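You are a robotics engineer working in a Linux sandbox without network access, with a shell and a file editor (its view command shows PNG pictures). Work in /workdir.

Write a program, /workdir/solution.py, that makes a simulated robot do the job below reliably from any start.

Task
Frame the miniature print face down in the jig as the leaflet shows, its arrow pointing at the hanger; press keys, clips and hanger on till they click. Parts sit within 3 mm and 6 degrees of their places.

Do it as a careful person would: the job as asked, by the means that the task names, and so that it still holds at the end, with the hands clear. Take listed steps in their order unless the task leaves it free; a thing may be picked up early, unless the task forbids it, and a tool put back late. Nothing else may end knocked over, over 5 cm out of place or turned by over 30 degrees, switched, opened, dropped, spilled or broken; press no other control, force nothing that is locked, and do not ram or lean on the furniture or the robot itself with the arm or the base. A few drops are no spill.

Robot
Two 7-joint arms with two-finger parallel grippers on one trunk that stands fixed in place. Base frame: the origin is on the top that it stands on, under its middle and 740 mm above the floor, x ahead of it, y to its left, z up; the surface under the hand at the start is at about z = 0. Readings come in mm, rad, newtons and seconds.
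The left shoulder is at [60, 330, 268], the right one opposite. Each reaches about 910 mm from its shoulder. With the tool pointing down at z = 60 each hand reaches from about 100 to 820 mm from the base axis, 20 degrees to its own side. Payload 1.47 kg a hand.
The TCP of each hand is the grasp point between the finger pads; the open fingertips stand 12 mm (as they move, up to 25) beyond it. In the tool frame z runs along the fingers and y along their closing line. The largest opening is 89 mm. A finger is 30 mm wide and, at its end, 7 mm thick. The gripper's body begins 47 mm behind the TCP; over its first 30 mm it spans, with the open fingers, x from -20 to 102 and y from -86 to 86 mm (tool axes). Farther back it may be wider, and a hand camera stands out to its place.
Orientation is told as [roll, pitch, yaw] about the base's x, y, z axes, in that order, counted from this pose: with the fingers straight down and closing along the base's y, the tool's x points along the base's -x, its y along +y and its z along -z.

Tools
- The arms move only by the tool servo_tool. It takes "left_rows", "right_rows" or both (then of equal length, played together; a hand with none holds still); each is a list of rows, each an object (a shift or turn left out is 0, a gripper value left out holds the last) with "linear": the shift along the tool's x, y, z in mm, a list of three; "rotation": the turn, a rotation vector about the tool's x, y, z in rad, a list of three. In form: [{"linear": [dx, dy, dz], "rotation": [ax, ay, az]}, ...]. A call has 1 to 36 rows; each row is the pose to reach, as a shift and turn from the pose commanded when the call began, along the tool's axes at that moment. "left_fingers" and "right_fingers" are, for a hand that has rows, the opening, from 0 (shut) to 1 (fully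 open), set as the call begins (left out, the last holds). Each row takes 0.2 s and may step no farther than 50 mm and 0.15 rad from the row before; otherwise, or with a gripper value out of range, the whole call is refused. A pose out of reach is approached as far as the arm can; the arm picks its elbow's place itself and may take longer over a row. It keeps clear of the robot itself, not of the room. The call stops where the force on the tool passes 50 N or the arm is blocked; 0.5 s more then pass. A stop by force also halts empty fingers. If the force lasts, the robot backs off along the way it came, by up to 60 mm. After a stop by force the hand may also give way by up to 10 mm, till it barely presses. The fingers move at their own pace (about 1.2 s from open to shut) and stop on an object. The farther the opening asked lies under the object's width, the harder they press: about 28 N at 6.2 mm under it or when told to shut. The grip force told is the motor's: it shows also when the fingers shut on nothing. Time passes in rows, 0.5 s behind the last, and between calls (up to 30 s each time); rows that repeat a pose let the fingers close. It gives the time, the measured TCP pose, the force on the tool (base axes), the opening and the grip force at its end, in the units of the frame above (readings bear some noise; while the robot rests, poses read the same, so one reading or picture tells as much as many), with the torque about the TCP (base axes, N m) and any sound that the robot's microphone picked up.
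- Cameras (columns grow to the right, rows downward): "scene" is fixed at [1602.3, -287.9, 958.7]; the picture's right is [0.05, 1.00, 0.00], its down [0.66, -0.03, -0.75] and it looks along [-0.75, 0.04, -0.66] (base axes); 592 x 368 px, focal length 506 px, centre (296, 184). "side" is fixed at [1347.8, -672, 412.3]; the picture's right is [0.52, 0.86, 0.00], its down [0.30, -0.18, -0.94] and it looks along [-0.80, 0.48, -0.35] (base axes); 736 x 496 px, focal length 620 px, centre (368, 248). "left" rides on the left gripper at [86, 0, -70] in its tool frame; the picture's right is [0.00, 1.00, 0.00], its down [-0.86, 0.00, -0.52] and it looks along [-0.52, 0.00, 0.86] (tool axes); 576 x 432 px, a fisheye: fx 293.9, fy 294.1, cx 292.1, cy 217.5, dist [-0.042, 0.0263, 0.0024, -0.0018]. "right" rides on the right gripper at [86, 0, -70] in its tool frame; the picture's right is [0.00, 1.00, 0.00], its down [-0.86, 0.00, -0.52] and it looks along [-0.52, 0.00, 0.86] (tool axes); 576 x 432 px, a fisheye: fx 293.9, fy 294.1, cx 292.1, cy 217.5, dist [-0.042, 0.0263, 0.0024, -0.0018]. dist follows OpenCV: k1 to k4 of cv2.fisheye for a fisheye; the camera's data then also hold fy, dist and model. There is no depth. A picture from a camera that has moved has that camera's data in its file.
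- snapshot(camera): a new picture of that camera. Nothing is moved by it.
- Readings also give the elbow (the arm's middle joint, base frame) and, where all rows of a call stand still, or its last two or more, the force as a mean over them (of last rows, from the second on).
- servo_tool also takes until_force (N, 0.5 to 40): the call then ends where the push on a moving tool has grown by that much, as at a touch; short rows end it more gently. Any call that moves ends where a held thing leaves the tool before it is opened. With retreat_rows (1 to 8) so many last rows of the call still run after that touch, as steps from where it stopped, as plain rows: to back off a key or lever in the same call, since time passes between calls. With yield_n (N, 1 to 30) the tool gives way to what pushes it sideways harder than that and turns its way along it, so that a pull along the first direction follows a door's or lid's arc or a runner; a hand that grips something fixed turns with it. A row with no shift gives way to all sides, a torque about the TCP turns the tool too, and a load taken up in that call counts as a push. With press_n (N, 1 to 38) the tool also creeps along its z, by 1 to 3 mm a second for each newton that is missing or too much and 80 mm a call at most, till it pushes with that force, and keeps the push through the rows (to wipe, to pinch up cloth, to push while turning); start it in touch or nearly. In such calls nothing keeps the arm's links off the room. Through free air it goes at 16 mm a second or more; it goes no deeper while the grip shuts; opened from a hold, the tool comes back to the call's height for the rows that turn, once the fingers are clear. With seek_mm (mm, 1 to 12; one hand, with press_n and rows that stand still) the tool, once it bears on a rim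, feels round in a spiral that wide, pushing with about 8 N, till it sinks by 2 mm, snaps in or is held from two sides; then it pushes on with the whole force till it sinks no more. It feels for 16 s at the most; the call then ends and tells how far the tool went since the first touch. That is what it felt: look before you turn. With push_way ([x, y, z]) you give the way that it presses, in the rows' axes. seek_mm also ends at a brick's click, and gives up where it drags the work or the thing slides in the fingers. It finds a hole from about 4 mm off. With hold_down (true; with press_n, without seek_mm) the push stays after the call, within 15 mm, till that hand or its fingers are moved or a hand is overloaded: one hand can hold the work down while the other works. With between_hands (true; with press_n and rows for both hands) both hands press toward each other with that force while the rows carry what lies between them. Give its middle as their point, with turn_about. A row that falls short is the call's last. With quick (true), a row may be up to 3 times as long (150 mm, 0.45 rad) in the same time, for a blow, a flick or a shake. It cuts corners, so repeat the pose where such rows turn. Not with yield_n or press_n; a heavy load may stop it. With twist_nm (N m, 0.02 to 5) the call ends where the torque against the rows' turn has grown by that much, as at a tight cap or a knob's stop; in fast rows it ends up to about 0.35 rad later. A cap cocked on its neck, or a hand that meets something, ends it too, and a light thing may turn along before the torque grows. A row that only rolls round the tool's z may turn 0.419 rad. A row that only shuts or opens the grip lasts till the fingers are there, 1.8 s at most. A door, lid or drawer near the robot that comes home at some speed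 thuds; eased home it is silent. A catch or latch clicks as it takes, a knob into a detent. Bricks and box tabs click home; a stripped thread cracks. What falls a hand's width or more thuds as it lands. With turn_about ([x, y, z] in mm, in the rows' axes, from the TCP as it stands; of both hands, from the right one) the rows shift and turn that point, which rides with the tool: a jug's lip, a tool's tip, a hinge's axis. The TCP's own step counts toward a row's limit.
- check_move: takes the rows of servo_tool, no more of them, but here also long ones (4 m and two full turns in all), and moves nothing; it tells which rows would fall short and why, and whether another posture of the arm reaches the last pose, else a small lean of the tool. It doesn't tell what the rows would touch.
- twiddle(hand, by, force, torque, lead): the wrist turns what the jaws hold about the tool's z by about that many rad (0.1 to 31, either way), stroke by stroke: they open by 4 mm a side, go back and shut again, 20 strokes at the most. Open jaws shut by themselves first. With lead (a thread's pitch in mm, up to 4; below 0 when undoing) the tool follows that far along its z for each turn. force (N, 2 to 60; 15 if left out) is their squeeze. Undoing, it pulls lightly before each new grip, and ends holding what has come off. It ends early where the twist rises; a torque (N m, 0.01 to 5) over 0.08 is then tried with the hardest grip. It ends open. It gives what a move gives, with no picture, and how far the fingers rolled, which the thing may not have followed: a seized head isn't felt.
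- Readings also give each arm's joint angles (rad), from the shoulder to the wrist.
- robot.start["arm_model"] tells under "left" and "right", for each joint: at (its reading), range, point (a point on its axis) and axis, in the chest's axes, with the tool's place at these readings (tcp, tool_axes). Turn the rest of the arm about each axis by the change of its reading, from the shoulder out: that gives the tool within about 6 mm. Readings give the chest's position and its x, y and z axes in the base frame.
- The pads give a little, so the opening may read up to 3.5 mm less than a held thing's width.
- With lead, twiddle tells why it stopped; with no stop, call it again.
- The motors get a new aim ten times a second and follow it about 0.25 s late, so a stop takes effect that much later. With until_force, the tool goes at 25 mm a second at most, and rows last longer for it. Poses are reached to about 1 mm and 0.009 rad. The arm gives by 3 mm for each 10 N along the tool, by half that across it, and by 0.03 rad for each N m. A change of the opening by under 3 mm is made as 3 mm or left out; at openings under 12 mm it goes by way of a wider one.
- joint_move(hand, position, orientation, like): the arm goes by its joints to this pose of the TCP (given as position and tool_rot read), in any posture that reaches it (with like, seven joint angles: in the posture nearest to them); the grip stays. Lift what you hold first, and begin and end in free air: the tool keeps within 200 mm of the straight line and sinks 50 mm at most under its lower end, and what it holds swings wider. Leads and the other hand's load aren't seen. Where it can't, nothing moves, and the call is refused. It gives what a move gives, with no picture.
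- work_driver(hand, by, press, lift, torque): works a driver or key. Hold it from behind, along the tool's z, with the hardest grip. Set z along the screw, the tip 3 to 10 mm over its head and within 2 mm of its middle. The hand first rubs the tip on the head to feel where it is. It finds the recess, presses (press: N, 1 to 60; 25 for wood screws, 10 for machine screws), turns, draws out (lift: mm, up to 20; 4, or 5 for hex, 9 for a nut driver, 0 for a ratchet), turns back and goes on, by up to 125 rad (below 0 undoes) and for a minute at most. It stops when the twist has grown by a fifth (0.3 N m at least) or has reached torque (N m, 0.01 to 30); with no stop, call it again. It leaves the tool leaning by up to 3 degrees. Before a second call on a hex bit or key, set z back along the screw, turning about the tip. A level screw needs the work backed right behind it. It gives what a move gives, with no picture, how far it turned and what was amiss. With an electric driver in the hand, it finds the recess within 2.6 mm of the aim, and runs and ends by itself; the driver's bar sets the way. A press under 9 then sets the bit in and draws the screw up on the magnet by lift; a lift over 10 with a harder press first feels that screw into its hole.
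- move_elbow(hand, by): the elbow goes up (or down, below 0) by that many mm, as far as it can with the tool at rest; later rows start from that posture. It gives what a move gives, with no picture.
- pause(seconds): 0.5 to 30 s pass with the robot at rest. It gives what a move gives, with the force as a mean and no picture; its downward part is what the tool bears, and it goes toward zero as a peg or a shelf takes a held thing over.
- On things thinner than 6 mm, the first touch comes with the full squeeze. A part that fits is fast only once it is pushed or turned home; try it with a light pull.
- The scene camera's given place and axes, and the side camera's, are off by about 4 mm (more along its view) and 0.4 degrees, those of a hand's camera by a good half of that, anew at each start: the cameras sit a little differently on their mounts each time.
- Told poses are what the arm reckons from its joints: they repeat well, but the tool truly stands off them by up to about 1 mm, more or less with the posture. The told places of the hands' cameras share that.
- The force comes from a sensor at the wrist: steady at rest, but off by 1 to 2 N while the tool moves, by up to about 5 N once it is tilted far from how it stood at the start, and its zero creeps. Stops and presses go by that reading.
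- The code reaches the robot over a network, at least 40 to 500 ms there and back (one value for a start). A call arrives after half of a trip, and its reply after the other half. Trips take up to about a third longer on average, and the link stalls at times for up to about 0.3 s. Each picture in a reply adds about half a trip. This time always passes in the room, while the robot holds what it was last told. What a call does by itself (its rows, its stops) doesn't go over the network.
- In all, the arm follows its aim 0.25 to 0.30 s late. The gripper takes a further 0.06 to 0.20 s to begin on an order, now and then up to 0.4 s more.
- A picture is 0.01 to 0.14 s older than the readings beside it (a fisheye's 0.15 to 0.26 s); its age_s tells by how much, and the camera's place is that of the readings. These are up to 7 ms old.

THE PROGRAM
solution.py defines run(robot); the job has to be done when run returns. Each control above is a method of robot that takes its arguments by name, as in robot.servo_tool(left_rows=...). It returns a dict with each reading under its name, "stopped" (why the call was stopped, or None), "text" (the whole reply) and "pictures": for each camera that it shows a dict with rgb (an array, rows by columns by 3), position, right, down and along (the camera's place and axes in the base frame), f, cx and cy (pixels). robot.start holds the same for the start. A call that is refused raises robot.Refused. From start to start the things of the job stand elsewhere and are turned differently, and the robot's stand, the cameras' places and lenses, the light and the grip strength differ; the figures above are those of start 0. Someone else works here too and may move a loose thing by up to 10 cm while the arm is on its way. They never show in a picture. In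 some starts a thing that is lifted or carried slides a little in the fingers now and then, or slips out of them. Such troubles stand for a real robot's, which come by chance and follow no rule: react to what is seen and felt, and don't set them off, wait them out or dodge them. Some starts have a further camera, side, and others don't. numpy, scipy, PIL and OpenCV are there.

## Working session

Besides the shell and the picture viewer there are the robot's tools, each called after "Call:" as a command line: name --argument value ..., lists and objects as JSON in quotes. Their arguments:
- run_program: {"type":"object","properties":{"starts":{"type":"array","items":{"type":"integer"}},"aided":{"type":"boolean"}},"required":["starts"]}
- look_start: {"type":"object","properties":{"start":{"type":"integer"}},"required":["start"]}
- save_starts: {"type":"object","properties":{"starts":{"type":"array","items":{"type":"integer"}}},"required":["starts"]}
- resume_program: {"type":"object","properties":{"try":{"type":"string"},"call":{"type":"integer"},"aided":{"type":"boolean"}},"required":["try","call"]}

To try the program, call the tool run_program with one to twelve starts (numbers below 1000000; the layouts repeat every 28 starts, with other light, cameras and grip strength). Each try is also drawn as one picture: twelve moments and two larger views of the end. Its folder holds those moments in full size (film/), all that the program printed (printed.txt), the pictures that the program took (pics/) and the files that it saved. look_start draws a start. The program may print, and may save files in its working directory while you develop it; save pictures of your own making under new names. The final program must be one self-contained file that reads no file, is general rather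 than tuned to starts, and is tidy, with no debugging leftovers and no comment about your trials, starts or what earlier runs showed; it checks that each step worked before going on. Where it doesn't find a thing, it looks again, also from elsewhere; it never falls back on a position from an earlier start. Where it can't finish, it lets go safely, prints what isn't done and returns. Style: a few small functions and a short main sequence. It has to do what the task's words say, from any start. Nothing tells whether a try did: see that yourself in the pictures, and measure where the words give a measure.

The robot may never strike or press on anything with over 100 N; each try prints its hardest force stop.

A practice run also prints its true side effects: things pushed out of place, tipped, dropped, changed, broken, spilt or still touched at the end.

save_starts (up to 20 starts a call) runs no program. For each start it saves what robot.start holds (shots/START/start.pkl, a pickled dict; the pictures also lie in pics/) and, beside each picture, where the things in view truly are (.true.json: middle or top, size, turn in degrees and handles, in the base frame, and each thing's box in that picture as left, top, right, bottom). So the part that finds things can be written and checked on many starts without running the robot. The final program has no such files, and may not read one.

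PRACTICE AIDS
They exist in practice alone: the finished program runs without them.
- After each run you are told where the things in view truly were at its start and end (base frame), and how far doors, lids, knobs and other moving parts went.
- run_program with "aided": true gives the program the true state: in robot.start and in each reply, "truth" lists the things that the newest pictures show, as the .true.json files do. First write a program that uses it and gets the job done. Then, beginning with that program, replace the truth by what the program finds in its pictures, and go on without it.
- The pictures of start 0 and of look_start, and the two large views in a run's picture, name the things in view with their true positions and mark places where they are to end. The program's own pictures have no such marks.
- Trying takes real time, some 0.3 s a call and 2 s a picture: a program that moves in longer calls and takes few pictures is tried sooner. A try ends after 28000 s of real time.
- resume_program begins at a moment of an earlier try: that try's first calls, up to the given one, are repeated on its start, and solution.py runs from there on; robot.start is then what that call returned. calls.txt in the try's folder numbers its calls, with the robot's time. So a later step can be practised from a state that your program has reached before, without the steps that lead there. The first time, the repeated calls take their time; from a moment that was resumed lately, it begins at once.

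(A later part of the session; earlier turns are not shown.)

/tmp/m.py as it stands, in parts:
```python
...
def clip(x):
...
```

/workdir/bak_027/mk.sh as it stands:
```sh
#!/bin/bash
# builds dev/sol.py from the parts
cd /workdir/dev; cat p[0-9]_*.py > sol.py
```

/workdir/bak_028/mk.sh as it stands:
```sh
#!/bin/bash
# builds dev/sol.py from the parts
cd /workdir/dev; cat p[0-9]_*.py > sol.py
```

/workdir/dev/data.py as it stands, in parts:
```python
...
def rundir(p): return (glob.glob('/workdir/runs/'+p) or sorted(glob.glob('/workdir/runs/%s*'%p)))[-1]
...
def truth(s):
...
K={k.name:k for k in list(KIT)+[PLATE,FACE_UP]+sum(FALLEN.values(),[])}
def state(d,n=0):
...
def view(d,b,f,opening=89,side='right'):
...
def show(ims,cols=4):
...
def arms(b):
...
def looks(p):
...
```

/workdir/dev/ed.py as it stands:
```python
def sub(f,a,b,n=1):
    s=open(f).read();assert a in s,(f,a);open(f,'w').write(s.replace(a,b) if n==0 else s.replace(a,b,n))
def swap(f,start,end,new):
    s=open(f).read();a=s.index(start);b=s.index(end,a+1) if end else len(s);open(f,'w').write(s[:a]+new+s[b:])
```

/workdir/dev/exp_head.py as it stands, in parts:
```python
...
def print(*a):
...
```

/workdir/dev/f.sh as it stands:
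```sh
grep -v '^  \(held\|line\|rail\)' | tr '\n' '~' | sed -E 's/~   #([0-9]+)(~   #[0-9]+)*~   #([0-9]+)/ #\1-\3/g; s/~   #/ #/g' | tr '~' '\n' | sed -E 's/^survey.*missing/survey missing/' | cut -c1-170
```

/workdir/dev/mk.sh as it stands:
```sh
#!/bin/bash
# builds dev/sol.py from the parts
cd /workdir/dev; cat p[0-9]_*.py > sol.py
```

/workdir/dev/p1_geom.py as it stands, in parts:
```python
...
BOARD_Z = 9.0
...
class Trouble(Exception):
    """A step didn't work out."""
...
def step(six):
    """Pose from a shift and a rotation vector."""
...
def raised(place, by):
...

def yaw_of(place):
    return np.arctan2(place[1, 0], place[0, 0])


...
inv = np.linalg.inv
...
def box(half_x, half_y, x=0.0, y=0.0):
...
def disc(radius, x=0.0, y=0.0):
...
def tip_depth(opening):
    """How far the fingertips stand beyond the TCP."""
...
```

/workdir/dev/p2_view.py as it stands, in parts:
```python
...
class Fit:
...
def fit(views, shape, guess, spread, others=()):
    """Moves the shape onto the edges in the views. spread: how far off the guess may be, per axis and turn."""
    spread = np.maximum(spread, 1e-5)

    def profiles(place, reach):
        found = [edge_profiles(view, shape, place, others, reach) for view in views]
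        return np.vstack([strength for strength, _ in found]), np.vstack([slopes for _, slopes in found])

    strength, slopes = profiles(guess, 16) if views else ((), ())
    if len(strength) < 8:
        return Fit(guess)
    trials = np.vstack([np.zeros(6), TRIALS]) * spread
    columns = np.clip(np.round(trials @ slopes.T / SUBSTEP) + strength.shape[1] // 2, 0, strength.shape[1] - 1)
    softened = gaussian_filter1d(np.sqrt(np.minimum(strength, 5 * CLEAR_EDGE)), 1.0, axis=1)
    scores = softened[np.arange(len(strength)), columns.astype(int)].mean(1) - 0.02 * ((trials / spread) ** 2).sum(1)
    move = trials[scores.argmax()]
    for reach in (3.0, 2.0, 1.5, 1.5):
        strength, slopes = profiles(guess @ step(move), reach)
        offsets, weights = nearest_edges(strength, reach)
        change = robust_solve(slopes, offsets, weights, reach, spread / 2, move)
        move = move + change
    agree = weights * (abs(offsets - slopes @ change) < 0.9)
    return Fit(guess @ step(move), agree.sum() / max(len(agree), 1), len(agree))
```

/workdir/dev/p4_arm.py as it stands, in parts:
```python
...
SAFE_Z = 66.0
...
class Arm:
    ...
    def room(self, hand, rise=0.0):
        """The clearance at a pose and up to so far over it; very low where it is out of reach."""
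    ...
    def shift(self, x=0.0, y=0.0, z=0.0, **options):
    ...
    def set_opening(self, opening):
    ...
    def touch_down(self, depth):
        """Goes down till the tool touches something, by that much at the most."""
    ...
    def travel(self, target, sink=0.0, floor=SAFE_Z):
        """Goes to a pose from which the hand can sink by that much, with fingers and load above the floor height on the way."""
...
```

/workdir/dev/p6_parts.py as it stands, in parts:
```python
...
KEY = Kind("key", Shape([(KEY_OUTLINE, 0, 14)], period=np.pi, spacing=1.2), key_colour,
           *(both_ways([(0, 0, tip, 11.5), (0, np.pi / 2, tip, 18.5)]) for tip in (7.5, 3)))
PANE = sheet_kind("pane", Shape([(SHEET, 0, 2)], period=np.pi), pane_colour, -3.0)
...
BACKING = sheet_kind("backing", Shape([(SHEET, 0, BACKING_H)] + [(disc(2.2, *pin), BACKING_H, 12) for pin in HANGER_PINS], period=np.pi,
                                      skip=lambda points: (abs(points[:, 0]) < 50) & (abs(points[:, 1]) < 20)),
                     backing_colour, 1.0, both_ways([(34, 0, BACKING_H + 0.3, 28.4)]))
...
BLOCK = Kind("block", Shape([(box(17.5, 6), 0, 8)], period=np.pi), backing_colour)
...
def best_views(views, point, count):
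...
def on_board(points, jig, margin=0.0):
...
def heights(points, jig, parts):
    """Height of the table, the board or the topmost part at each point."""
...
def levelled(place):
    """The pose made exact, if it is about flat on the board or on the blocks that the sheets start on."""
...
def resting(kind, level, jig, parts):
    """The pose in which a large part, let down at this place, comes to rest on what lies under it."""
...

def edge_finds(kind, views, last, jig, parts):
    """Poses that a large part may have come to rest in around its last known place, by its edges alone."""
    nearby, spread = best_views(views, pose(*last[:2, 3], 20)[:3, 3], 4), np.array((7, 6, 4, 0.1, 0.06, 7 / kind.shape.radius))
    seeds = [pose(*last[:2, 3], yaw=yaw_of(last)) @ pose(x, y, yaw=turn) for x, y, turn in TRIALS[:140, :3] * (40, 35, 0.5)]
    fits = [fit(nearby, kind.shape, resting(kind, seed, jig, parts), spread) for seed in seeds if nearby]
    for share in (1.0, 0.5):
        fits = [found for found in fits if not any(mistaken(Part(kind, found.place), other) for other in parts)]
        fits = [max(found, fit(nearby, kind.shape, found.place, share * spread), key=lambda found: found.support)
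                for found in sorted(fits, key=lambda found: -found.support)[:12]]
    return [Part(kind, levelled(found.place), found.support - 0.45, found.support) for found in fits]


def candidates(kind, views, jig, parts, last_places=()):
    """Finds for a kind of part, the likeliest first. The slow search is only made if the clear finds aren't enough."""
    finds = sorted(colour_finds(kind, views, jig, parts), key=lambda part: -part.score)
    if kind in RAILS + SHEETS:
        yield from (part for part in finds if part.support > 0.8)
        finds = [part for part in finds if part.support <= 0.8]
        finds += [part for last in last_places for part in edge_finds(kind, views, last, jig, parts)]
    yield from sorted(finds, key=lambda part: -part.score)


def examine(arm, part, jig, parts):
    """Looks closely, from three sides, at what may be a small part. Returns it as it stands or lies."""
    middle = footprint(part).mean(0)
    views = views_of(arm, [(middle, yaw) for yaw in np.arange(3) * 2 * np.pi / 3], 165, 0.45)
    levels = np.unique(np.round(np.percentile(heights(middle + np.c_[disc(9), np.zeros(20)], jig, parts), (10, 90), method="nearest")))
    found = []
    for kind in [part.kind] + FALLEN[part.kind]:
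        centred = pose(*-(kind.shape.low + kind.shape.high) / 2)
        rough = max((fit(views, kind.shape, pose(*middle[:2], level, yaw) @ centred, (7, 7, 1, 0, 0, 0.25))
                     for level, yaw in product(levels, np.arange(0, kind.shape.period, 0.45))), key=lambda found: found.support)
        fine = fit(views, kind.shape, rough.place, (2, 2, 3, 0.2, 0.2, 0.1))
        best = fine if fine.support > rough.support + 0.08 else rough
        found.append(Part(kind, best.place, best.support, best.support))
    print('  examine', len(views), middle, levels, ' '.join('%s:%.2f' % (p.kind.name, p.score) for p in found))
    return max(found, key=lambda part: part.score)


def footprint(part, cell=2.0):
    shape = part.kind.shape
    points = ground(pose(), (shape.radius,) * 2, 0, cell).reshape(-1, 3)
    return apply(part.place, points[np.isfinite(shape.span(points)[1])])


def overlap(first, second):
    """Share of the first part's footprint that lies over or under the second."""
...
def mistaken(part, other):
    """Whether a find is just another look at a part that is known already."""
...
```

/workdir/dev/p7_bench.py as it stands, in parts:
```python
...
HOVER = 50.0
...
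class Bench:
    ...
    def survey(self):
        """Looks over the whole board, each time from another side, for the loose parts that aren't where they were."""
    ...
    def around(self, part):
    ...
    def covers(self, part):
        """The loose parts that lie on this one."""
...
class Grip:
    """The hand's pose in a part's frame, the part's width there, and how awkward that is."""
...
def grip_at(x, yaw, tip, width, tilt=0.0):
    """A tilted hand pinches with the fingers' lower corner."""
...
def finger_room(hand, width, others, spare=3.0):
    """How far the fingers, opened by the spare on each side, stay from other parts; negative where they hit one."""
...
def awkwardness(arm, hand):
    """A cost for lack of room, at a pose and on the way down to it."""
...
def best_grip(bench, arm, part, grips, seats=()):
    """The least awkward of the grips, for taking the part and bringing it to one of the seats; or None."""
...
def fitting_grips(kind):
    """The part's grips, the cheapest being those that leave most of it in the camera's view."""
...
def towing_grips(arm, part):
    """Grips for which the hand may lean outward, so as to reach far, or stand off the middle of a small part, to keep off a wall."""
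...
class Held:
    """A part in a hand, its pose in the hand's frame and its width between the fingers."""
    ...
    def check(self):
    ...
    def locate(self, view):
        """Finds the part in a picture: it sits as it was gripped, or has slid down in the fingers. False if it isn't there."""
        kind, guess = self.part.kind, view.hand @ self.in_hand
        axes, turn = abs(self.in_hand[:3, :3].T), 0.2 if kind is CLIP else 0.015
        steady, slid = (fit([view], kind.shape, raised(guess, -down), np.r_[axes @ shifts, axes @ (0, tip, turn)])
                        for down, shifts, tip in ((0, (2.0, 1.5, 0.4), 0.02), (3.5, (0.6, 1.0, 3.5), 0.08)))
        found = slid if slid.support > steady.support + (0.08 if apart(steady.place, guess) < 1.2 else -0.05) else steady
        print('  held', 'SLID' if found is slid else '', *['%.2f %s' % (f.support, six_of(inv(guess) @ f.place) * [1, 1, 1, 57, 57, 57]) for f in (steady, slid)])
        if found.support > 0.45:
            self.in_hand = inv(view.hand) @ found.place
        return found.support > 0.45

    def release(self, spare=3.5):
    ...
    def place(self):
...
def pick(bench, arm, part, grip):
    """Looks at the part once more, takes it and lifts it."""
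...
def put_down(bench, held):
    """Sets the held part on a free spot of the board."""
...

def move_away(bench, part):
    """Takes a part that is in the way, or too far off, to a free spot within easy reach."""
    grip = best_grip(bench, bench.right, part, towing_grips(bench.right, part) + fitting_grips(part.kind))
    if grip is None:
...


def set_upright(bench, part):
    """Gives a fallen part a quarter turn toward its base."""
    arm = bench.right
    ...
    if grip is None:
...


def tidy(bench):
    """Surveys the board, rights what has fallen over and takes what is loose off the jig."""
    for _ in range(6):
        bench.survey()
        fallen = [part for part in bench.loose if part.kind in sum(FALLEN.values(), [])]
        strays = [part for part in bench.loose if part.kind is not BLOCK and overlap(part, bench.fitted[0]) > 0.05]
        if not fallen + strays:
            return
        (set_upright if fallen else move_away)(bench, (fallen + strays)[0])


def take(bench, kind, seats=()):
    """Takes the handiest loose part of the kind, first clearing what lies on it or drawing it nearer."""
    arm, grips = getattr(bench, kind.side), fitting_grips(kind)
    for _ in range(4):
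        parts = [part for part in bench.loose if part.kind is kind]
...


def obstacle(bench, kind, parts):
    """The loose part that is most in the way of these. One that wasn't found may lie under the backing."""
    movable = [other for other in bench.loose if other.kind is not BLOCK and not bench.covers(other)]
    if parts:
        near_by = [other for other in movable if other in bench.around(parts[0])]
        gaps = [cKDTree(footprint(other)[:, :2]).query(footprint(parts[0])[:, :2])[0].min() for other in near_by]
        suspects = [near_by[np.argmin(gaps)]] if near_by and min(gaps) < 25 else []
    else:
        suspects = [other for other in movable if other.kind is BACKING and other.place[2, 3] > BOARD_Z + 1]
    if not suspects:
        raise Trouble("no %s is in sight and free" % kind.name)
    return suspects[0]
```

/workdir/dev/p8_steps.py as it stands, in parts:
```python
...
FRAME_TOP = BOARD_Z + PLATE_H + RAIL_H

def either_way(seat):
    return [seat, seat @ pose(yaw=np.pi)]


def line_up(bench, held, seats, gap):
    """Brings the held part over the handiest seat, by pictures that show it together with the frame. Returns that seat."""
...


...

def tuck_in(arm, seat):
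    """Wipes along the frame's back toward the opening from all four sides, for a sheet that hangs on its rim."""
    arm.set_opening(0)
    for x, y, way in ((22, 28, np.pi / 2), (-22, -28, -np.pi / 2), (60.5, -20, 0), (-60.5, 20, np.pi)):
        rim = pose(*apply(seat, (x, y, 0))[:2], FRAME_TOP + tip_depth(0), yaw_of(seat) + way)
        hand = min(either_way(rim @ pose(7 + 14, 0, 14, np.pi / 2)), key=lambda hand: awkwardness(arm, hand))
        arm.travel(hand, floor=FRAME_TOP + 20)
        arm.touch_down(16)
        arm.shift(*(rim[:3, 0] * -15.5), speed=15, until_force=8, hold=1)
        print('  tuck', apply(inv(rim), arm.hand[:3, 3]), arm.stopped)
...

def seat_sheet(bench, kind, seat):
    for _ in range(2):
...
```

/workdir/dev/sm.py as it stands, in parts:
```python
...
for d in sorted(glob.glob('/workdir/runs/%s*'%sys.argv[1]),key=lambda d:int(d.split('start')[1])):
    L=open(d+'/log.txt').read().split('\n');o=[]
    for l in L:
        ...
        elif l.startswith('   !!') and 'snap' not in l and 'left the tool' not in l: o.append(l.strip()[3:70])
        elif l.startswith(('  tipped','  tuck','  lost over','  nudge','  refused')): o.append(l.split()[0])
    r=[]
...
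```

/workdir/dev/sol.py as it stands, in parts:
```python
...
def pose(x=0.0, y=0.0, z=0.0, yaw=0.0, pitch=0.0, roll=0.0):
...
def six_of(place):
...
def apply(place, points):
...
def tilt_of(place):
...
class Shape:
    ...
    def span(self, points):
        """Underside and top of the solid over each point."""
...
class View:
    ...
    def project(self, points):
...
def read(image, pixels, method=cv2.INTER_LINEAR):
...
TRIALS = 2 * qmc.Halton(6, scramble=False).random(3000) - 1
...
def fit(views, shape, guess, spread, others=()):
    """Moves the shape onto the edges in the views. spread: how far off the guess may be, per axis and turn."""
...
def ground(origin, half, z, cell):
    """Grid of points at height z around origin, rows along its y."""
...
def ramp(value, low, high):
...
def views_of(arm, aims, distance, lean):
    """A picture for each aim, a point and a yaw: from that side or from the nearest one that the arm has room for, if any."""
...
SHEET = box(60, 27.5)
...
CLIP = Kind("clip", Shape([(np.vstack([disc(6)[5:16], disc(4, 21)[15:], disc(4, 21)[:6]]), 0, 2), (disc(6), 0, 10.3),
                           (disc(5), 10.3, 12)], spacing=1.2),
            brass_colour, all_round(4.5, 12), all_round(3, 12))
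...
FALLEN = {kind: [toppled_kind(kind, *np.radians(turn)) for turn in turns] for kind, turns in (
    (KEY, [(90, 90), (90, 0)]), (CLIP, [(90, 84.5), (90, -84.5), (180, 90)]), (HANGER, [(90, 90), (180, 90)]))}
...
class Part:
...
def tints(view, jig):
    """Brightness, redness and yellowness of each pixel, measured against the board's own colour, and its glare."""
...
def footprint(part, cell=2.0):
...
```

View /tmp/a.png

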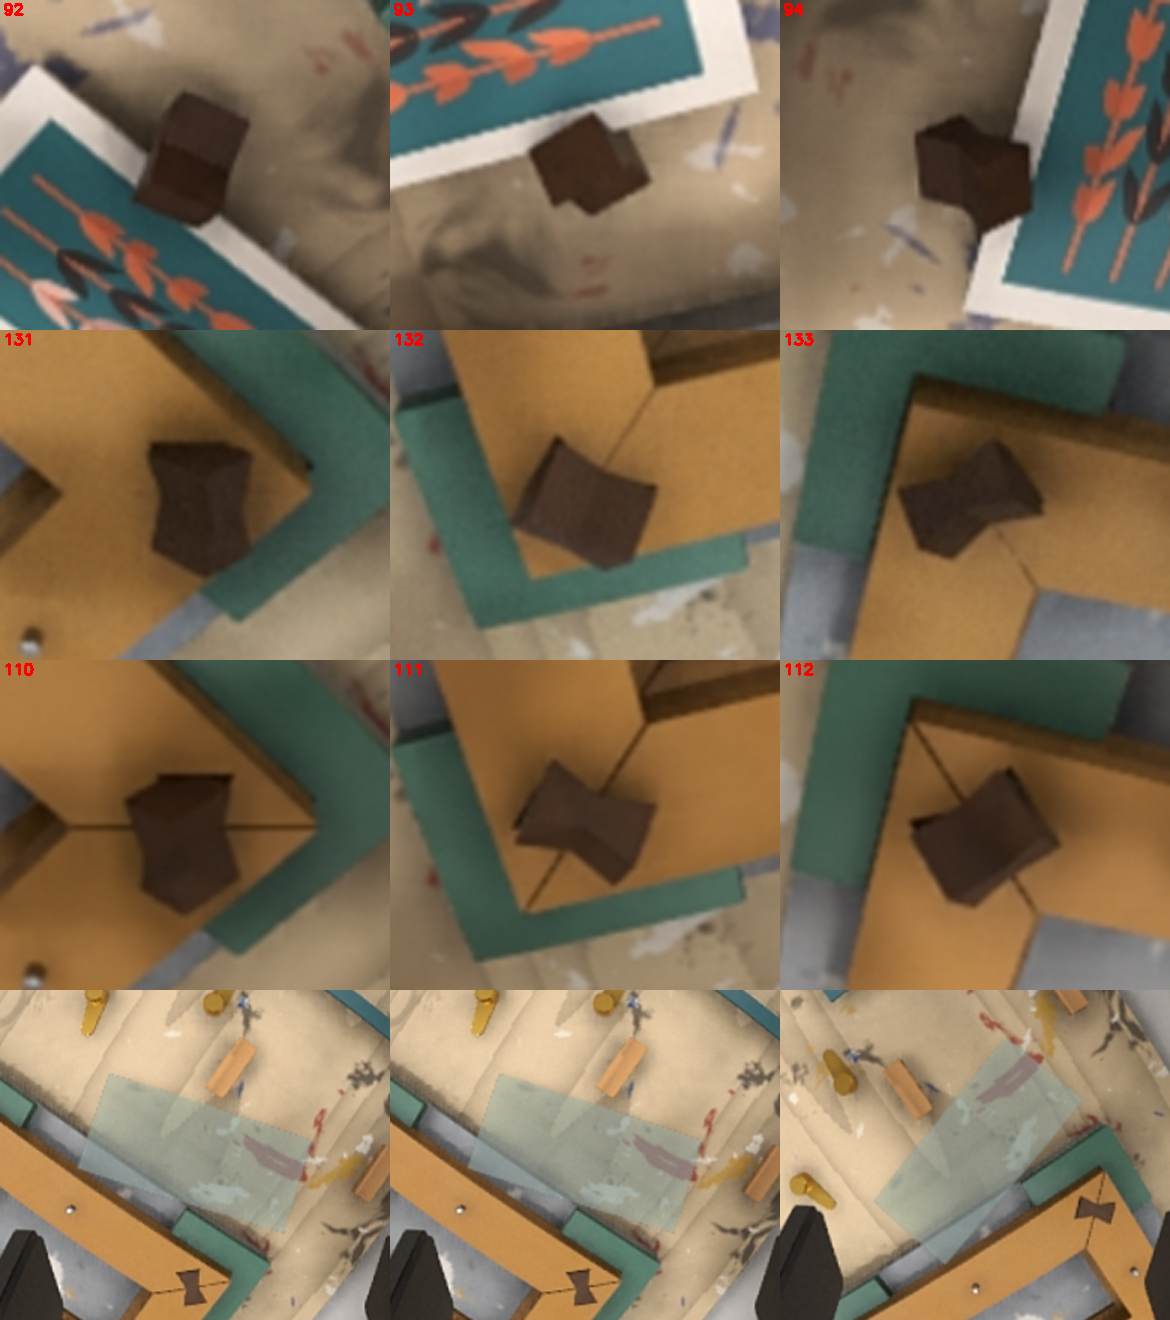

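```bash
cd /workdir/dev; sh mk.sh; cat > t.py <<'E'
from data import *
import re
def narrow(views, shape, seeds, spread):
    fits = [fit(views, shape, seed, spread) for seed in seeds]
    for share in (0.6, 0.3):
        fits = [max(found, fit(views, shape, found.place, share * spread), key=lambda found: found.support)
                for found in sorted(fits, key=lambda found: -found.support)[:8]]
    return max(fits,key=lambda f:f.support)
def colour_share(kind,place,views,jig):
    p=footprint(Part(kind,pose()),1.5);u,t=kind.shape.span(p);p[:,2]=(u+t)/2;p=apply(place,p)
    return np.mean([read(kind.colour(*tints(v,jig)),v.project(p)).mean() for v in views])
cases=[]
for r in sys.argv[1].split(','):
    d,get,L=looks(r);b=state(d,0);last=0;seen=[]
    for l in open(d+'/log.txt'):
        if l.startswith('   #'): last=int(l[4:])
        if l.startswith('  examine 3'):
            m=np.array(re.search(r'\[(.*?)\]',l).group(1).split(),float);k=K[re.search(r'\] (\w+):',l).group(1)];sc=max(map(float,re.findall(r':(\d\.\d+)',l)))
            if any(np.hypot(*(m-x)[:2])<8 for x in seen) or len(seen)>5: continue
            seen.append(m);vs=[get(i) for i in(last-2,last-1,last)];t=time.time();out=[]
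            lv=np.array(re.findall(r'\[(.*?)\]',l)[1].split(),float)
            for kind in [k]+FALLEN[k]:
                c=pose(*-(kind.shape.low+kind.shape.high)/2,-kind.shape.height/2)
                seeds=[pose(*m[:2],lv.max()+4+4*z,kind.shape.period*yaw/2,.55*p,.55*r_)@c for yaw,p,r_,z in TRIALS[1:41,:4]]
                f=narrow(vs,kind.shape,seeds,np.array((6,6,6,.25,.25,.25)));out.append((f.support,kind,f.place))
            s,kind,pl=max(out,key=lambda x:x[0]);print(r,last,m,'was %.2f'%sc,'->',kind.name,'%.2f'%s,'col %.2f'%colour_share(kind,pl,vs,b.jig),pl[:3,3],'tilt %.2f'%tilt_of(pl),'%.0fs'%(time.time()-t),flush=True)
E
(python3 t.py 031_start7,031_start11 > /tmp/o1 &  python3 t.py 031_start8,031_start4 > /tmp/o2; wait); cat /tmp/o1 /tmp/o2
```

```text
031_start7 94 [ 375.56 -252.92    9.  ] was 0.41 -> fallen key 0.80 col 0.85 [ 373.   -248.43   16.82] tilt 0.88 14s
031_start7 103 [ 578.8  -273.21   40.54] was 0.49 -> key 0.54 col 0.53 [ 577.89 -273.38   38.31] tilt 0.44 14s
031_start7 109 [ 531.25 -426.75    9.  ] was 0.30 -> fallen key 0.35 col 0.07 [ 530.65 -418.11    9.64] tilt 0.25 12s
031_start7 112 [ 522.21 -438.33    9.  ] was 0.40 -> fallen key 0.38 col 0.08 [ 514.6  -430.16    7.9 ] tilt 0.49 13s
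031_start7 133 [ 517.91 -213.12   40.92] was 0.50 -> key 0.58 col 0.53 [ 519.89 -208.28   29.64] tilt 0.40 12s
031_start7 142 [ 383.94 -250.27    9.  ] was 0.34 -> fallen key 0.76 col 0.85 [ 382.29 -252.8    13.4 ] tilt 0.68 13s
031_start11 91 [ 612.33 -115.06   23.46] was 0.90 -> key 0.91 col 0.97 [ 612.97 -113.38    9.77] tilt 0.00 13s
031_start11 94 [ 668.64 -210.26   22.67] was 0.95 -> key 0.95 col 0.97 [ 666.79 -212.36    9.61] tilt 0.02 13s
031_start11 100 [ 568.53 -391.99    9.  ] was 0.30 -> fallen key 0.37 col 0.07 [ 566.18 -382.68   11.51] tilt 0.39 12s
031_start11 103 [ 552.   -177.18   40.61] was 0.47 -> key 0.65 col 0.56 [ 554.32 -173.39   30.21] tilt 0.39 13s
031_start11 109 [ 552.95 -407.06    9.  ] was 0.32 -> key 0.34 col 0.26 [ 556.36 -404.54   13.73] tilt 0.49 14s
031_start11 112 [ 506.78 -344.56   23.06] was 0.48 -> key 0.78 col 0.84 [ 508.02 -348.29   40.67] tilt 0.82 13s
031_start8 31 [ 806.5  -366.53    9.  ] was 0.39 -> fallen hanger 0.52 col 0.25 [ 801.28 -369.46    8.28] tilt 0.35 18s
031_start8 34 [ 802.53 -377.53    9.  ] was 0.33 -> hanger 0.47 col 0.26 [ 802.22 -365.36   -0.06] tilt 0.24 17s
031_start8 37 [ 811.64 -359.3     9.  ] was 0.36 -> hanger 0.49 col 0.22 [ 799.19 -365.55    2.88] tilt 0.26 16s
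031_start8 55 [ 762.19 -308.96    9.  ] was 0.47 -> hanger 0.51 col 0.62 [ 763.36 -310.6     3.58] tilt 0.35 16s
031_start8 58 [ 771.04 -300.48    9.  ] was 0.44 -> fallen hanger 0.49 col 0.56 [ 764.98 -308.51    8.98] tilt 0.29 18s
031_start8 76 [ 695.2  -287.98   20.53] was 0.35 -> hanger 0.43 col 0.64 [ 692.69 -292.28    7.31] tilt 0.49 17s
031_start4 68 [570.87 -84.34   9.  ] was 0.81 -> fallen key 0.82 col 0.96 [571.63 -85.89  10.01] tilt 0.03 13s
031_start4 83 [ 635.72 -309.35    9.  ] was 0.87 -> clip 0.88 col 0.91 [ 641.45 -302.97    9.51] tilt 0.00 20s
031_start4 236 [ 783.77 -473.48    9.  ] was 0.86 -> clip 0.86 col 0.90 [ 776.7  -467.83    9.15] tilt 0.02 19s
031_start4 263 [ 487.57 -226.74   40.87] was 0.61 -> hanger 0.84 col 0.97 [ 487.25 -226.66   41.74] tilt 0.02 8s
```

```bash
cd /workdir/dev; awk '/^STEP 0/,/^STEP 1/' ../runs/031_start8/log.txt | sh f.sh | grep -v 'examine.*hanger' | head -24;  grep -B12 -A3 'met something' ../runs/031_start13/log.txt | sh f.sh; grep -A14 'FAULT.*hanger' ../runs/031_start4/log.txt | sh f.sh
```

```text
STEP 0 long rail call 51 #16
  pick long rail support 0.93 [-0.44  0.1   0.15 -0.  ] cost 0.0 tilt 0.0 width 30 twist 0.087
  grip 30.0 24.1 [ 0.02 -0.2   0.25] twist 0.035 #17
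FAULT transit long rail [28. 84. 65.]
TROUBLE dropped 65 #18
  lost at [ 491.15 -182.3    73.96] #19-28
gone ['backing', 'hanger'] #29-31
  examine 3 [ 809.12 -365.4     9.  ] [9.] clip:0.38 fallen clip:0.34 fallen clip:0.40 fallen clip:0.61
survey missing ['hanger'] #41
  pick fallen clip support 0.65 [-1.04 -0.46 -0.03 -0.02] cost 1.6 tilt 0.5 width 30 twist 0.007
  grip 23.9 0.0 [ 0.26 -0.15  0.28] twist -0.007
TROUBLE the fallen clip is not in the fingers 156 #42
  lost at [ 802.29 -366.18    8.25] #43-52
gone [] #53-55
  examine 3 [ 766.73 -306.26    9.  ] [9.] clip:0.80 fallen clip:0.38 fallen clip:0.34 fallen clip:0.51
survey missing ['hanger'] #62
  pick long rail support 0.98 [-0.38  0.27  0.24 -0.  ] cost 0.0 tilt 0.0 width 30 twist 0.047
  grip 30.0 22.0 [-0.01  0.02 -0.27] twist 0.033 #63
  spot 2.259807967841656
  put down [ 61. 195.] 0.6272413617637103 #64-73
gone [] #74-76
survey missing ['hanger'] #77
  pick long rail support 0.92 [-0.65 -0.16  0.16 -0.  ] cost 0.0 tilt 0.0 width 30 twist 0.042
  grip 30.0 21.6 [-0.23  0.07 -0.16] twist -0.009 #78-80
   #124 #125
  lower 0.20000000000000284 [-0.6   0.23]
  probe 0.10000000000000142 0.8999999938304057
STEP 10 print call 600 #126
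  pick backing support 0.89 [ 0.41  3.54 -0.22  0.04] cost 3.0 tilt 0.0 width 55 twist 0.077
TROUBLE the fingers met something beside the backing 606 #127-129
FAULT transit hanger [-7. 54. 65.]
TROUBLE dropped 1143 #250
  lost at [ 486.88 -227.78   73.9 ] #251-260
gone []
```

```bash
cd /workdir/dev; grep -m3 '^survey' ../runs/031_start8/log.txt; for d in ../runs/029* ../runs/031*; do echo -n "${d##*/}: "; grep -m1 '^survey' $d/log.txt | sed 's/.*missing//'; done | grep -v '\[\]'; cat > t.py <<'E'
from data import *
print([(t['name'],t['centre']) for t in truth(8) if 'clip' in t['name']])
print([p.place[:2,3] for p in state(rundir('031_start8'),0).loose if p.kind is CLIP])
E
python3 t.py; python3 looks.py 031_start8 30,54 2 1
```

```text
survey long rai:0.72 long rai:0.68 short ra:0.69 short ra:0.67 backing:0.51 mat:0.75 face-up :0.52 pane:0.49 hanger:0.35 clip:0.59 clip:0.56 clip:0.54 key:0.65 key:0.64 key:0.59 key:0.57 missing ['clip']
survey long rai:0.72 short ra:0.69 short ra:0.67 mat:0.75 face-up :0.52 pane:0.49 clip:0.59 clip:0.56 clip:0.54 key:0.65 key:0.64 key:0.59 key:0.57 long rai:0.52 backing:0.69 fallen c:0.61 missing ['hanger']
survey long rai:0.72 short ra:0.69 short ra:0.67 mat:0.75 face-up :0.52 pane:0.49 clip:0.59 clip:0.56 clip:0.54 key:0.65 key:0.64 key:0.59 key:0.57 long rai:0.52 backing:0.69 clip:0.80 missing ['hanger']
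029_start15:  ['print']
029_start16:  ['print']
029_start18:  ['print']
029_start20:  ['print']
029_start23:  ['hanger']
029_start25:  ['print']
031_start11:  ['print']
031_start13:  ['print']
031_start8:  ['clip']
031_start9:  ['print']
[('brass clip', [686.0, -297.0, 15.0]), ('brass clip', [809.0, -366.0, 15.0]), ('brass clip', [384.0, -103.0, 15.0]), ('brass clip', [290.0, 7.0, 15.0])]
[array([298.45,   3.26]), array([380.31, -94.11]), array([ 693.06, -290.52])]
323 323
```

View /tmp/a.png

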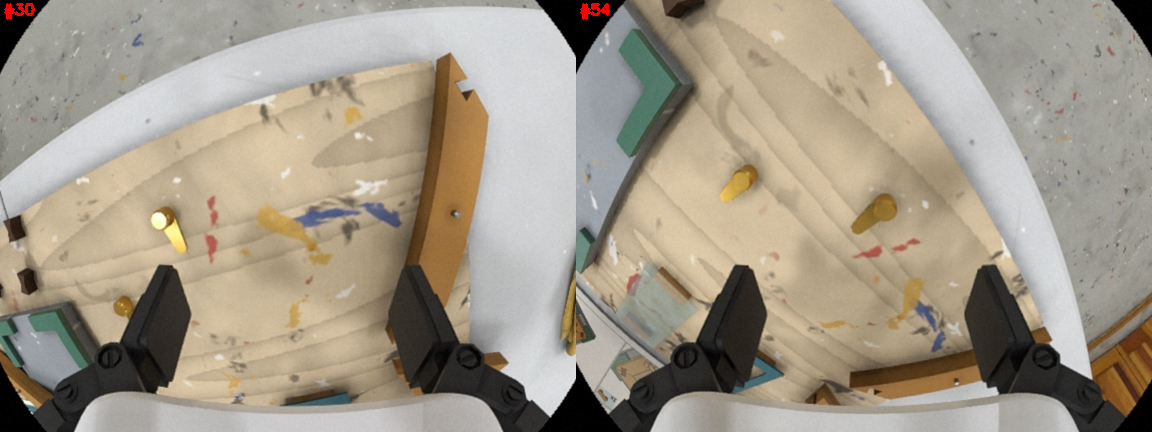

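```bash
cd /workdir/dev; mkdir -p ../bak_033; cp *.py ../bak_033/; python3 - <<'E'
from ed import *
sub('p2_view.py','''    return Fit(guess @ step(move), agree.sum() / max(len(agree), 1), len(agree))
''','''    return Fit(guess @ step(move), agree.sum() / max(len(agree), 1), len(agree))


def narrowed(views, shape, seeds, spread, allowed=lambda place: True):
    """The best fits from many rough guesses, each tried again from where it ended."""
    fits = [fit(views, shape, seed, spread) for seed in seeds]
    for share in (0.8, 0.4):
        fits = sorted((found for found in fits if allowed(found.place)), key=lambda found: -found.support)[:10]
        fits = [max(found, fit(views, shape, found.place, np.multiply(share, spread)), key=lambda found: found.support) for found in fits]
    return fits
''')
swap('p6_parts.py','def edge_finds','def candidates','''def edge_finds(kind, views, last, jig, parts):
    """Poses that a large part may have come to rest in around its last known place, by its edges alone."""
    nearby = best_views(views, pose(*last[:2, 3], 20)[:3, 3], 4)
    seeds = [resting(kind, pose(*last[:2, 3], yaw=yaw_of(last)) @ pose(x, y, yaw=turn), jig, parts)
             for x, y, turn in TRIALS[:140, :3] * (40, 35, 0.5) if nearby]
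    fits = narrowed(nearby, kind.shape, seeds, (7, 6, 4, 0.1, 0.06, 7 / kind.shape.radius),
                    lambda place: not any(mistaken(Part(kind, place), other) for other in parts))
    return [Part(kind, levelled(found.place), found.support - 0.45, found.support) for found in fits]


''')
swap('p6_parts.py','def examine','def footprint','''def colour_share(kind, place, views, jig):
    """How much of the part, if it is there, shows its own colour."""
    points = footprint(Part(kind, pose()), 1.5)
    points[:, 2] = np.mean(kind.shape.span(points), 0)
    return np.mean([read(kind.colour(*tints(view, jig)), view.project(apply(place, points))).mean() for view in views])


def small_fit(kind, views, spots, leaning):
    """The best fit of a small part around any of the spots, as it lies level there or leans at any slant."""
    shape = kind.shape
    centred = pose(*-(shape.low + shape.high) / 2)
    if leaning:
        seeds = [pose(*spots[-1] + (0, 0, 4 + 4 * z), shape.period * yaw / 2, 0.55 * pitch, 0.55 * roll) @ raised(centred, -shape.height / 2)
                 for yaw, pitch, roll, z in TRIALS[1:41, :4]]
        return max(narrowed(views, shape, seeds, (6, 6, 6, 0.25, 0.25, 0.25)), key=lambda found: found.support)
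    rough = max((fit(views, shape, pose(*spot, yaw) @ centred, (7, 7, 1, 0, 0, 0.25))
                 for spot, yaw in product(spots, np.arange(0, shape.period, 0.45))), key=lambda found: found.support)
    fine = fit(views, shape, rough.place, (2, 2, 3, 0.2, 0.2, 0.1))
    return fine if fine.support > rough.support + 0.08 else rough


def examine(arm, part, jig, parts):
    """Looks closely, from three sides, at what may be a small part. Returns it as it stands, lies or leans."""
    middle = footprint(part).mean(0)
    views = views_of(arm, [(middle, yaw) for yaw in np.arange(3) * 2 * np.pi / 3], 165, 0.45)
    levels = np.unique(np.round(np.percentile(heights(middle + np.c_[disc(9), np.zeros(20)], jig, parts), (10, 90), method="nearest")))
    best = Part(part.kind, part.place)
    for leaning in (False, True):
        for kind in [part.kind] + FALLEN[part.kind] if views and best.score < 0.78 else ():
            found = small_fit(kind, views, [np.r_[middle[:2], level] for level in levels], leaning)
            score = (found.support - 0.06 * leaning) * ramp(colour_share(kind, found.place, views, jig), 0.1, 0.65)
            best = max(best, Part(kind, found.place, score, found.support), key=lambda part: part.score)
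    print('  examine', len(views), middle, levels, best.kind.name, '%.2f/%.2f' % (best.score, best.support), best.place[:3, 3], 'tilt %.2f' % tilt_of(best.place))
    return best


''')
sub('p7_bench.py','''        if found.support > 0.45:
            self.in_hand = inv(view.hand) @ found.place
        return found.support > 0.45
''','''        clear = found.support > (0.3 if kind is KEY else 0.45)
        if clear:
            self.in_hand = inv(view.hand) @ found.place
        return clear
''')
swap('p7_bench.py','def move_away','def set_upright','''def wipe(arm, hand, way, floor=SAFE_Z):
    """Sets the shut fingertips down at about this pose and draws them along by that much, or till they meet a stop."""
    arm.set_opening(0)
    arm.travel(raised(hand, 20), 20, floor)
    arm.touch_down(22)
    arm.shift(*way, speed=20, until_force=8, hold=1)
    print('  wipe', (arm.hand - hand)[:3, 3], way, arm.stopped)
    arm.shift(z=30)


def pushes(bench, part):
    """The ways to push a part into the open, as the room gained, the hand's first pose and the shift."""
    others, points = bench.around(part), footprint(part, 3.0)
    taken = cKDTree(np.vstack([footprint(other, 4.0)[:, :2] for other in others + bench.fitted[:1]]))
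    for yaw, length, aside in product(np.arange(24) * np.pi / 12, (20, 35, 55, 80), (0, 0.3, -0.3)):
        line = pose(*points.mean(0)[:2], 0, yaw)
        line = line @ pose(y=aside * np.ptp(apply(inv(line), points)[:, 1]))
        along, across, level = apply(inv(line), points).T
        rear = np.where(abs(across) < 15, along, np.inf).argmin()
        start, way = line @ pose(along[rear] - 11), length * line[:3, 0]
        floor = heights(apply(start, np.c_[box(7, 15), np.zeros(4)]), bench.jig, others).max()
        hand = start @ pose(z=floor + tip_depth(0), yaw=np.pi / 2)
        swept = points + np.linspace(0.1, 1, 10)[:, None, None] * way
        if (floor < level[rear] + 0.6 * part.kind.shape.prisms[0][2] and on_board(swept[-1], bench.jig, 5).all()
                and np.mean(heights(swept, bench.jig, others) > swept[..., 2] + 2) < 0.004
                and all(finger_room(pose(*share * way) @ raised(hand, 1), 0, others, 0) >= 0 for share in np.linspace(0, 1, 6))):
            yield min(taken.query(swept[-1, :, :2])[0].min(), 18) - 0.05 * length - 10 * abs(aside), hand, way + 4 * line[:3, 0]


def nudge(bench, part):
    """Pushes a part that the fingers can't get around to where they can."""
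    arm = bench.right
    for gain, hand, way in sorted(pushes(bench, part), key=lambda push: -push[0]):
        for turned in either_way(hand):
            if min(arm.room(turned, HOVER), arm.room(pose(*way) @ turned, HOVER)) > 5:
                print('  nudge', part.kind.name, gain, part.place[:3, 3], way)
                part.place = pose(*way) @ part.place
                return wipe(arm, turned, way)
    raise Trouble("the %s can't be got at" % part.kind.name)


def pluck(bench, part):
    """Takes a small part that leans or is cocked with the hand upright, so that it can settle on a free spot."""
    arm, shape = bench.right, part.kind.shape
    middle = apply(part.place, (*(shape.low + shape.high) / 2, shape.height / 2))
    level = Part(part.kind, pose(*middle, yaw_of(part.place)) @ pose(*-(shape.low + shape.high) / 2, -shape.height / 2))
    grips = [grip_at(0, yaw, shape.height / 2 - 2, 22) for yaw in np.arange(-4, 4) * np.pi / 4]
    grip = best_grip(bench, arm, level, [Grip(grip.hand, grip.width, 9 * abs(grip.hand[1, 0])) for grip in grips])
    if grip is None:
        return nudge(bench, part)
    bench.loose.remove(part)
    arm.set_opening(grip.width + 6)
    arm.travel(raised(level.place @ grip.hand, 25), 25)
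    arm.touch_down(25)
    arm.set_opening(4)
    print('  pluck', part.kind.name, arm.opening, arm.squeeze, (arm.hand - level.place @ grip.hand)[:3, 3])
    held = Held(arm, level, inv(arm.hand) @ level.place, max(arm.opening, 9))
    arm.shift(z=HOVER, speed=80, hold=2)
    held.check()
    put_down(bench, held)


def move_away(bench, part):
    """Takes a part that is in the way, or too far off, to a free spot within easy reach."""
    grip = best_grip(bench, bench.right, part, towing_grips(bench.right, part) + fitting_grips(part.kind))
    if grip is None:
        return nudge(bench, part)
    put_down(bench, pick(bench, bench.right, part, grip))


''')
swap('p7_bench.py','def tidy','def take','''def tidy(bench):
    """Surveys the board, rights what leans or has fallen over and takes what is loose off the jig."""
    for _ in range(7):
        bench.survey()
        small = [part for part in bench.loose if part.kind.family in FALLEN]
        chores = ([(pluck, part) for part in small if tilt_of(part.place) > 0.3]
                  + [(set_upright, part) for part in small if part.kind not in FALLEN]
                  + [(move_away, part) for part in bench.loose if part.kind is not BLOCK and overlap(part, bench.fitted[0]) > 0.05])
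        if not chores:
            return
        chore, part = chores[0]
        chore(bench, part)


''')
swap('p7_bench.py','def obstacle',None,'''def obstacle(bench, kind, parts):
    """The loose part that has to give way: the nearest to these, else one of them. One that wasn't found may lie under the backing."""
    movable = [other for other in bench.loose if other.kind is not BLOCK and not bench.covers(other)]
    if parts:
        outline = cKDTree(footprint(parts[0])[:, :2])
        gaps = {other: outline.query(footprint(other)[:, :2])[0].min() + 12 * (other is parts[0]) for other in movable}
        suspects = sorted((other for other in gaps if gaps[other] < 13), key=gaps.get)
    else:
        suspects = [other for other in movable if other.kind is BACKING and other.place[2, 3] > BOARD_Z + 1]
    if not suspects:
        raise Trouble("no %s is in sight and free" % kind.name)
    return suspects[0]
''')
swap('p8_steps.py','def either_way','def line_up','')
sub('p1_geom.py','def yaw_of','''def either_way(place):
    return [place, place @ pose(yaw=np.pi)]


def yaw_of''')
swap('p8_steps.py','def tuck_in','def seat_sheet','''def tuck_in(arm, seat):
    """Wipes along the frame's back toward the opening from all four sides, for a sheet that hangs on its rim."""
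    for x, y, way in ((22, 28, np.pi / 2), (-22, -28, -np.pi / 2), (60.5, -20, 0), (-60.5, 20, np.pi)):
        rim = pose(*apply(seat, (x, y, 0))[:2], FRAME_TOP + tip_depth(0), yaw_of(seat) + way)
        hand = min(either_way(rim @ pose(21, yaw=np.pi / 2)), key=lambda hand: awkwardness(arm, hand))
        wipe(arm, hand, -15.5 * rim[:3, 0], FRAME_TOP + 20)


''')
sub('sm.py',"'  tuck',","'  wipe','  pluck',")
E
sh mk.sh; cat > t.py <<'E'
from data import *
for r,n in(('031_start2',99),('028_start4',99),('028_start4',9)):
    try: b=arms(state(rundir(r),n))
    except Exception as e: print(r,n,e);continue
    for p in b.loose:
        if p.kind is PANE:
            t=time.time();P=sorted(pushes(b,p),key=lambda x:-x[0]);print(r,n,p.place[:3,3],tilt_of(p.place),len(P),time.time()-t)
            for g,h,w in P[:4]: print('   ',g,h[:3,3],w)
E
python3 t.py; grep -n "can't be got\|no pane" ../runs/028*/log.txt | head
```

```text
031_start2 99 [ 574.49 -361.41   17.57] 0.1957560818485452 13 1.8808088302612305
    -0.580917358422699 [ 522.67 -413.23   34.  ] [16.97 16.97  0.  ]
    -0.6277367281592763 [ 626.31 -309.59   34.  ] [-16.97 -16.97   0.  ]
    -0.7355752201947973 [ 540.34 -420.57   34.  ] [12.   20.78  0.  ]
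    -1.6830910445583462 [ 522.67 -413.23   34.  ] [27.58 27.58  0.  ]
028_start4 9 [Errno 2] No such file or directory: '/workdir/runs/028_start4/s9.pkl'
../runs/028_start4/log.txt:428:TROUBLE no pane can be got at 934
../runs/028_start8/log.txt:307:TROUBLE the backing can't be got at 615
../runs/028_start8/log.txt:358:TROUBLE the backing can't be got at 765
../runs/028_start8/log.txt:384:TROUBLE the backing can't be got at 837
../runs/028_start8/log.txt:386:Not done the backing can't be got at
```

```bash
cd /workdir/dev; python3 - <<'E'
from ed import *
swap('p7_bench.py','def pushes','def pluck','''def pushes(bench, part):
    """The ways to push a part into the open: the room that it gains, the hand's first pose, its shift and the part's last pose."""
    others, points = bench.around(part), footprint(part, 3.0)
    taken = cKDTree(np.vstack([footprint(other, 4.0)[:, :2] for other in others + bench.fitted[:1]]))
    for side, aside, slant, length in product(np.arange(4) * np.pi / 2, (0, -0.3, 0.3), (0, -0.3, 0.3, -0.6, 0.6), (20, 35, 60)):
        line = pose(*points.mean(0)[:2], 0, yaw_of(part.place) + side)
        local = apply(inv(line), points)
        y, spread = aside * np.ptp(local[:, 1]), (local[:, :2] ** 2).sum(1).mean()
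        x, _, level = local[np.where(abs(local[:, 1] - y) < 15, local[:, 0], np.inf).argmin()]
        way = length * np.array([np.cos(slant), np.sin(slant), 0])
        lever = np.array([-np.clip(x * np.tan(slant), y - 15, y + 15), x, 0])
        shift = np.linalg.solve(np.eye(3) + np.outer(lever, lever) / spread, way)
        moves = [line @ pose(*share * shift, share * lever @ shift / spread) for share in np.linspace(0.2, 1, 5)]
        swept = np.array([apply(move, local) for move in moves])
        rubs = np.mean(heights(swept, bench.jig, others) > swept[..., 2] + 2)
        floor = heights(apply(line, np.c_[box(7, 15, x - 11, y), np.zeros(4)]), bench.jig, others).max()
        hand, way = line @ pose(x - 11, y, floor + tip_depth(0), np.pi / 2), line[:3, :3] @ way
        if (floor < level + 0.6 * part.kind.shape.prisms[0][2] and rubs < 0.04 and on_board(swept[-1], bench.jig, 5).all()
                and all(finger_room(pose(*share * way) @ raised(hand, 1), 0, others, 0) >= 0 for share in np.linspace(0, 1, 5))):
            gain = np.minimum(taken.query(swept[-1, :, :2])[0], 20).mean() - 0.015 * length - 40 * rubs - abs(lever @ shift / spread)
            yield gain, hand, way, moves[-1] @ inv(line) @ part.place


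def nudge(bench, part):
    """Pushes a part that the fingers can't get around to where they can."""
    arm = bench.right
    for gain, hand, way, end in sorted(pushes(bench, part), key=lambda push: -push[0]):
        for turned in either_way(hand):
            if min(arm.room(turned, HOVER), arm.room(pose(*way) @ turned, HOVER)) > 5:
                print('  nudge', part.kind.name, gain, part.place[:3, 3], way)
                bench.loose.remove(part)
                bench.trails[part.kind.family] = [end, part.place]
                return wipe(arm, turned, way)
    raise Trouble("the %s can't be got at" % part.kind.name)


''')
E
sh mk.sh; cat > t.py <<'E'
from data import *
ims=[]
for r,n,k in(('031_start2',99,PANE),('028_start8',99,BACKING),('028_start4',8,PANE)):
    try: b=arms(state(rundir(r),n))
    except Exception as e: print(r,n,e);continue
    for p in b.loose:
        if p.kind is k:
            t=time.time();P=sorted(pushes(b,p),key=lambda x:-x[0]);print(r,n,p.place[:3,3],tilt_of(p.place),len(P),time.time()-t)
            for g,h,w,e in P[:3]: print('   ',g,h[:3,3],w,six_of(inv(p.place)@e)*S)
            pts=ground(pose(*p.place[:2,3]),(130,130),0,.5);im=np.uint8(np.clip(heights(pts,b.jig,b.loose+b.fitted)*5,0,255));im=np.dstack([im]*3)
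            px=lambda q:np.int32((q[:,:2]-pts[0,0,:2])*2)
            for (g,h,w,e),c in zip(P[:2],((255,0,0),(0,200,0))):
                cv2.polylines(im,[px(apply(e,np.c_[SHEET,np.zeros(4)]))],True,c);cv2.polylines(im,[px(apply(h,np.c_[box(15,7),np.zeros(4)]))],True,c);cv2.polylines(im,[px(np.array([h[:3,3],h[:3,3]+w]))],False,c)
            ims.append(im)
show(ims,len(ims))
E
python3 t.py
```

```text
031_start2 99 [ 574.49 -361.41   17.57] 0.1957560818485452 36 3.0012550354003906
    17.4108633194282 [ 621.51 -309.52   34.  ] [  1.86 -19.91   0.  ] [-16.35  -2.97   1.48  -0.44  -1.51  -7.96]
    17.352190665790395 [ 621.51 -309.52   34.  ] [ -4.11 -19.57   0.  ] [-19.01  -1.33   1.31  -0.24  -0.81  -4.28]
    17.135170111754302 [ 621.51 -309.52   34.  ] [ -9.71 -17.49   0.  ] [-19.97   0.42   1.03  -0.01  -0.04  -0.22]
028_start8 99 [ 497.82 -171.17   18.59] 0.38533169539488377 10 1.2084202766418457
    16.954506528407226 [ 553.25 -128.95   56.  ] [-57.86 -15.9    0.  ] [-51.94  27.21  10.8   -0.02  -1.74   4.29]
    15.838123915913592 [ 553.25 -128.95   56.  ] [-33.75  -9.27   0.  ] [-30.3   15.87   6.3   -0.01  -1.01   2.5 ]
    14.903944479667116 [ 541.78 -119.26   34.  ] [-57.86 -15.9    0.  ] [-53.2   18.52   7.27  -0.06  -5.28  13.02]
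```

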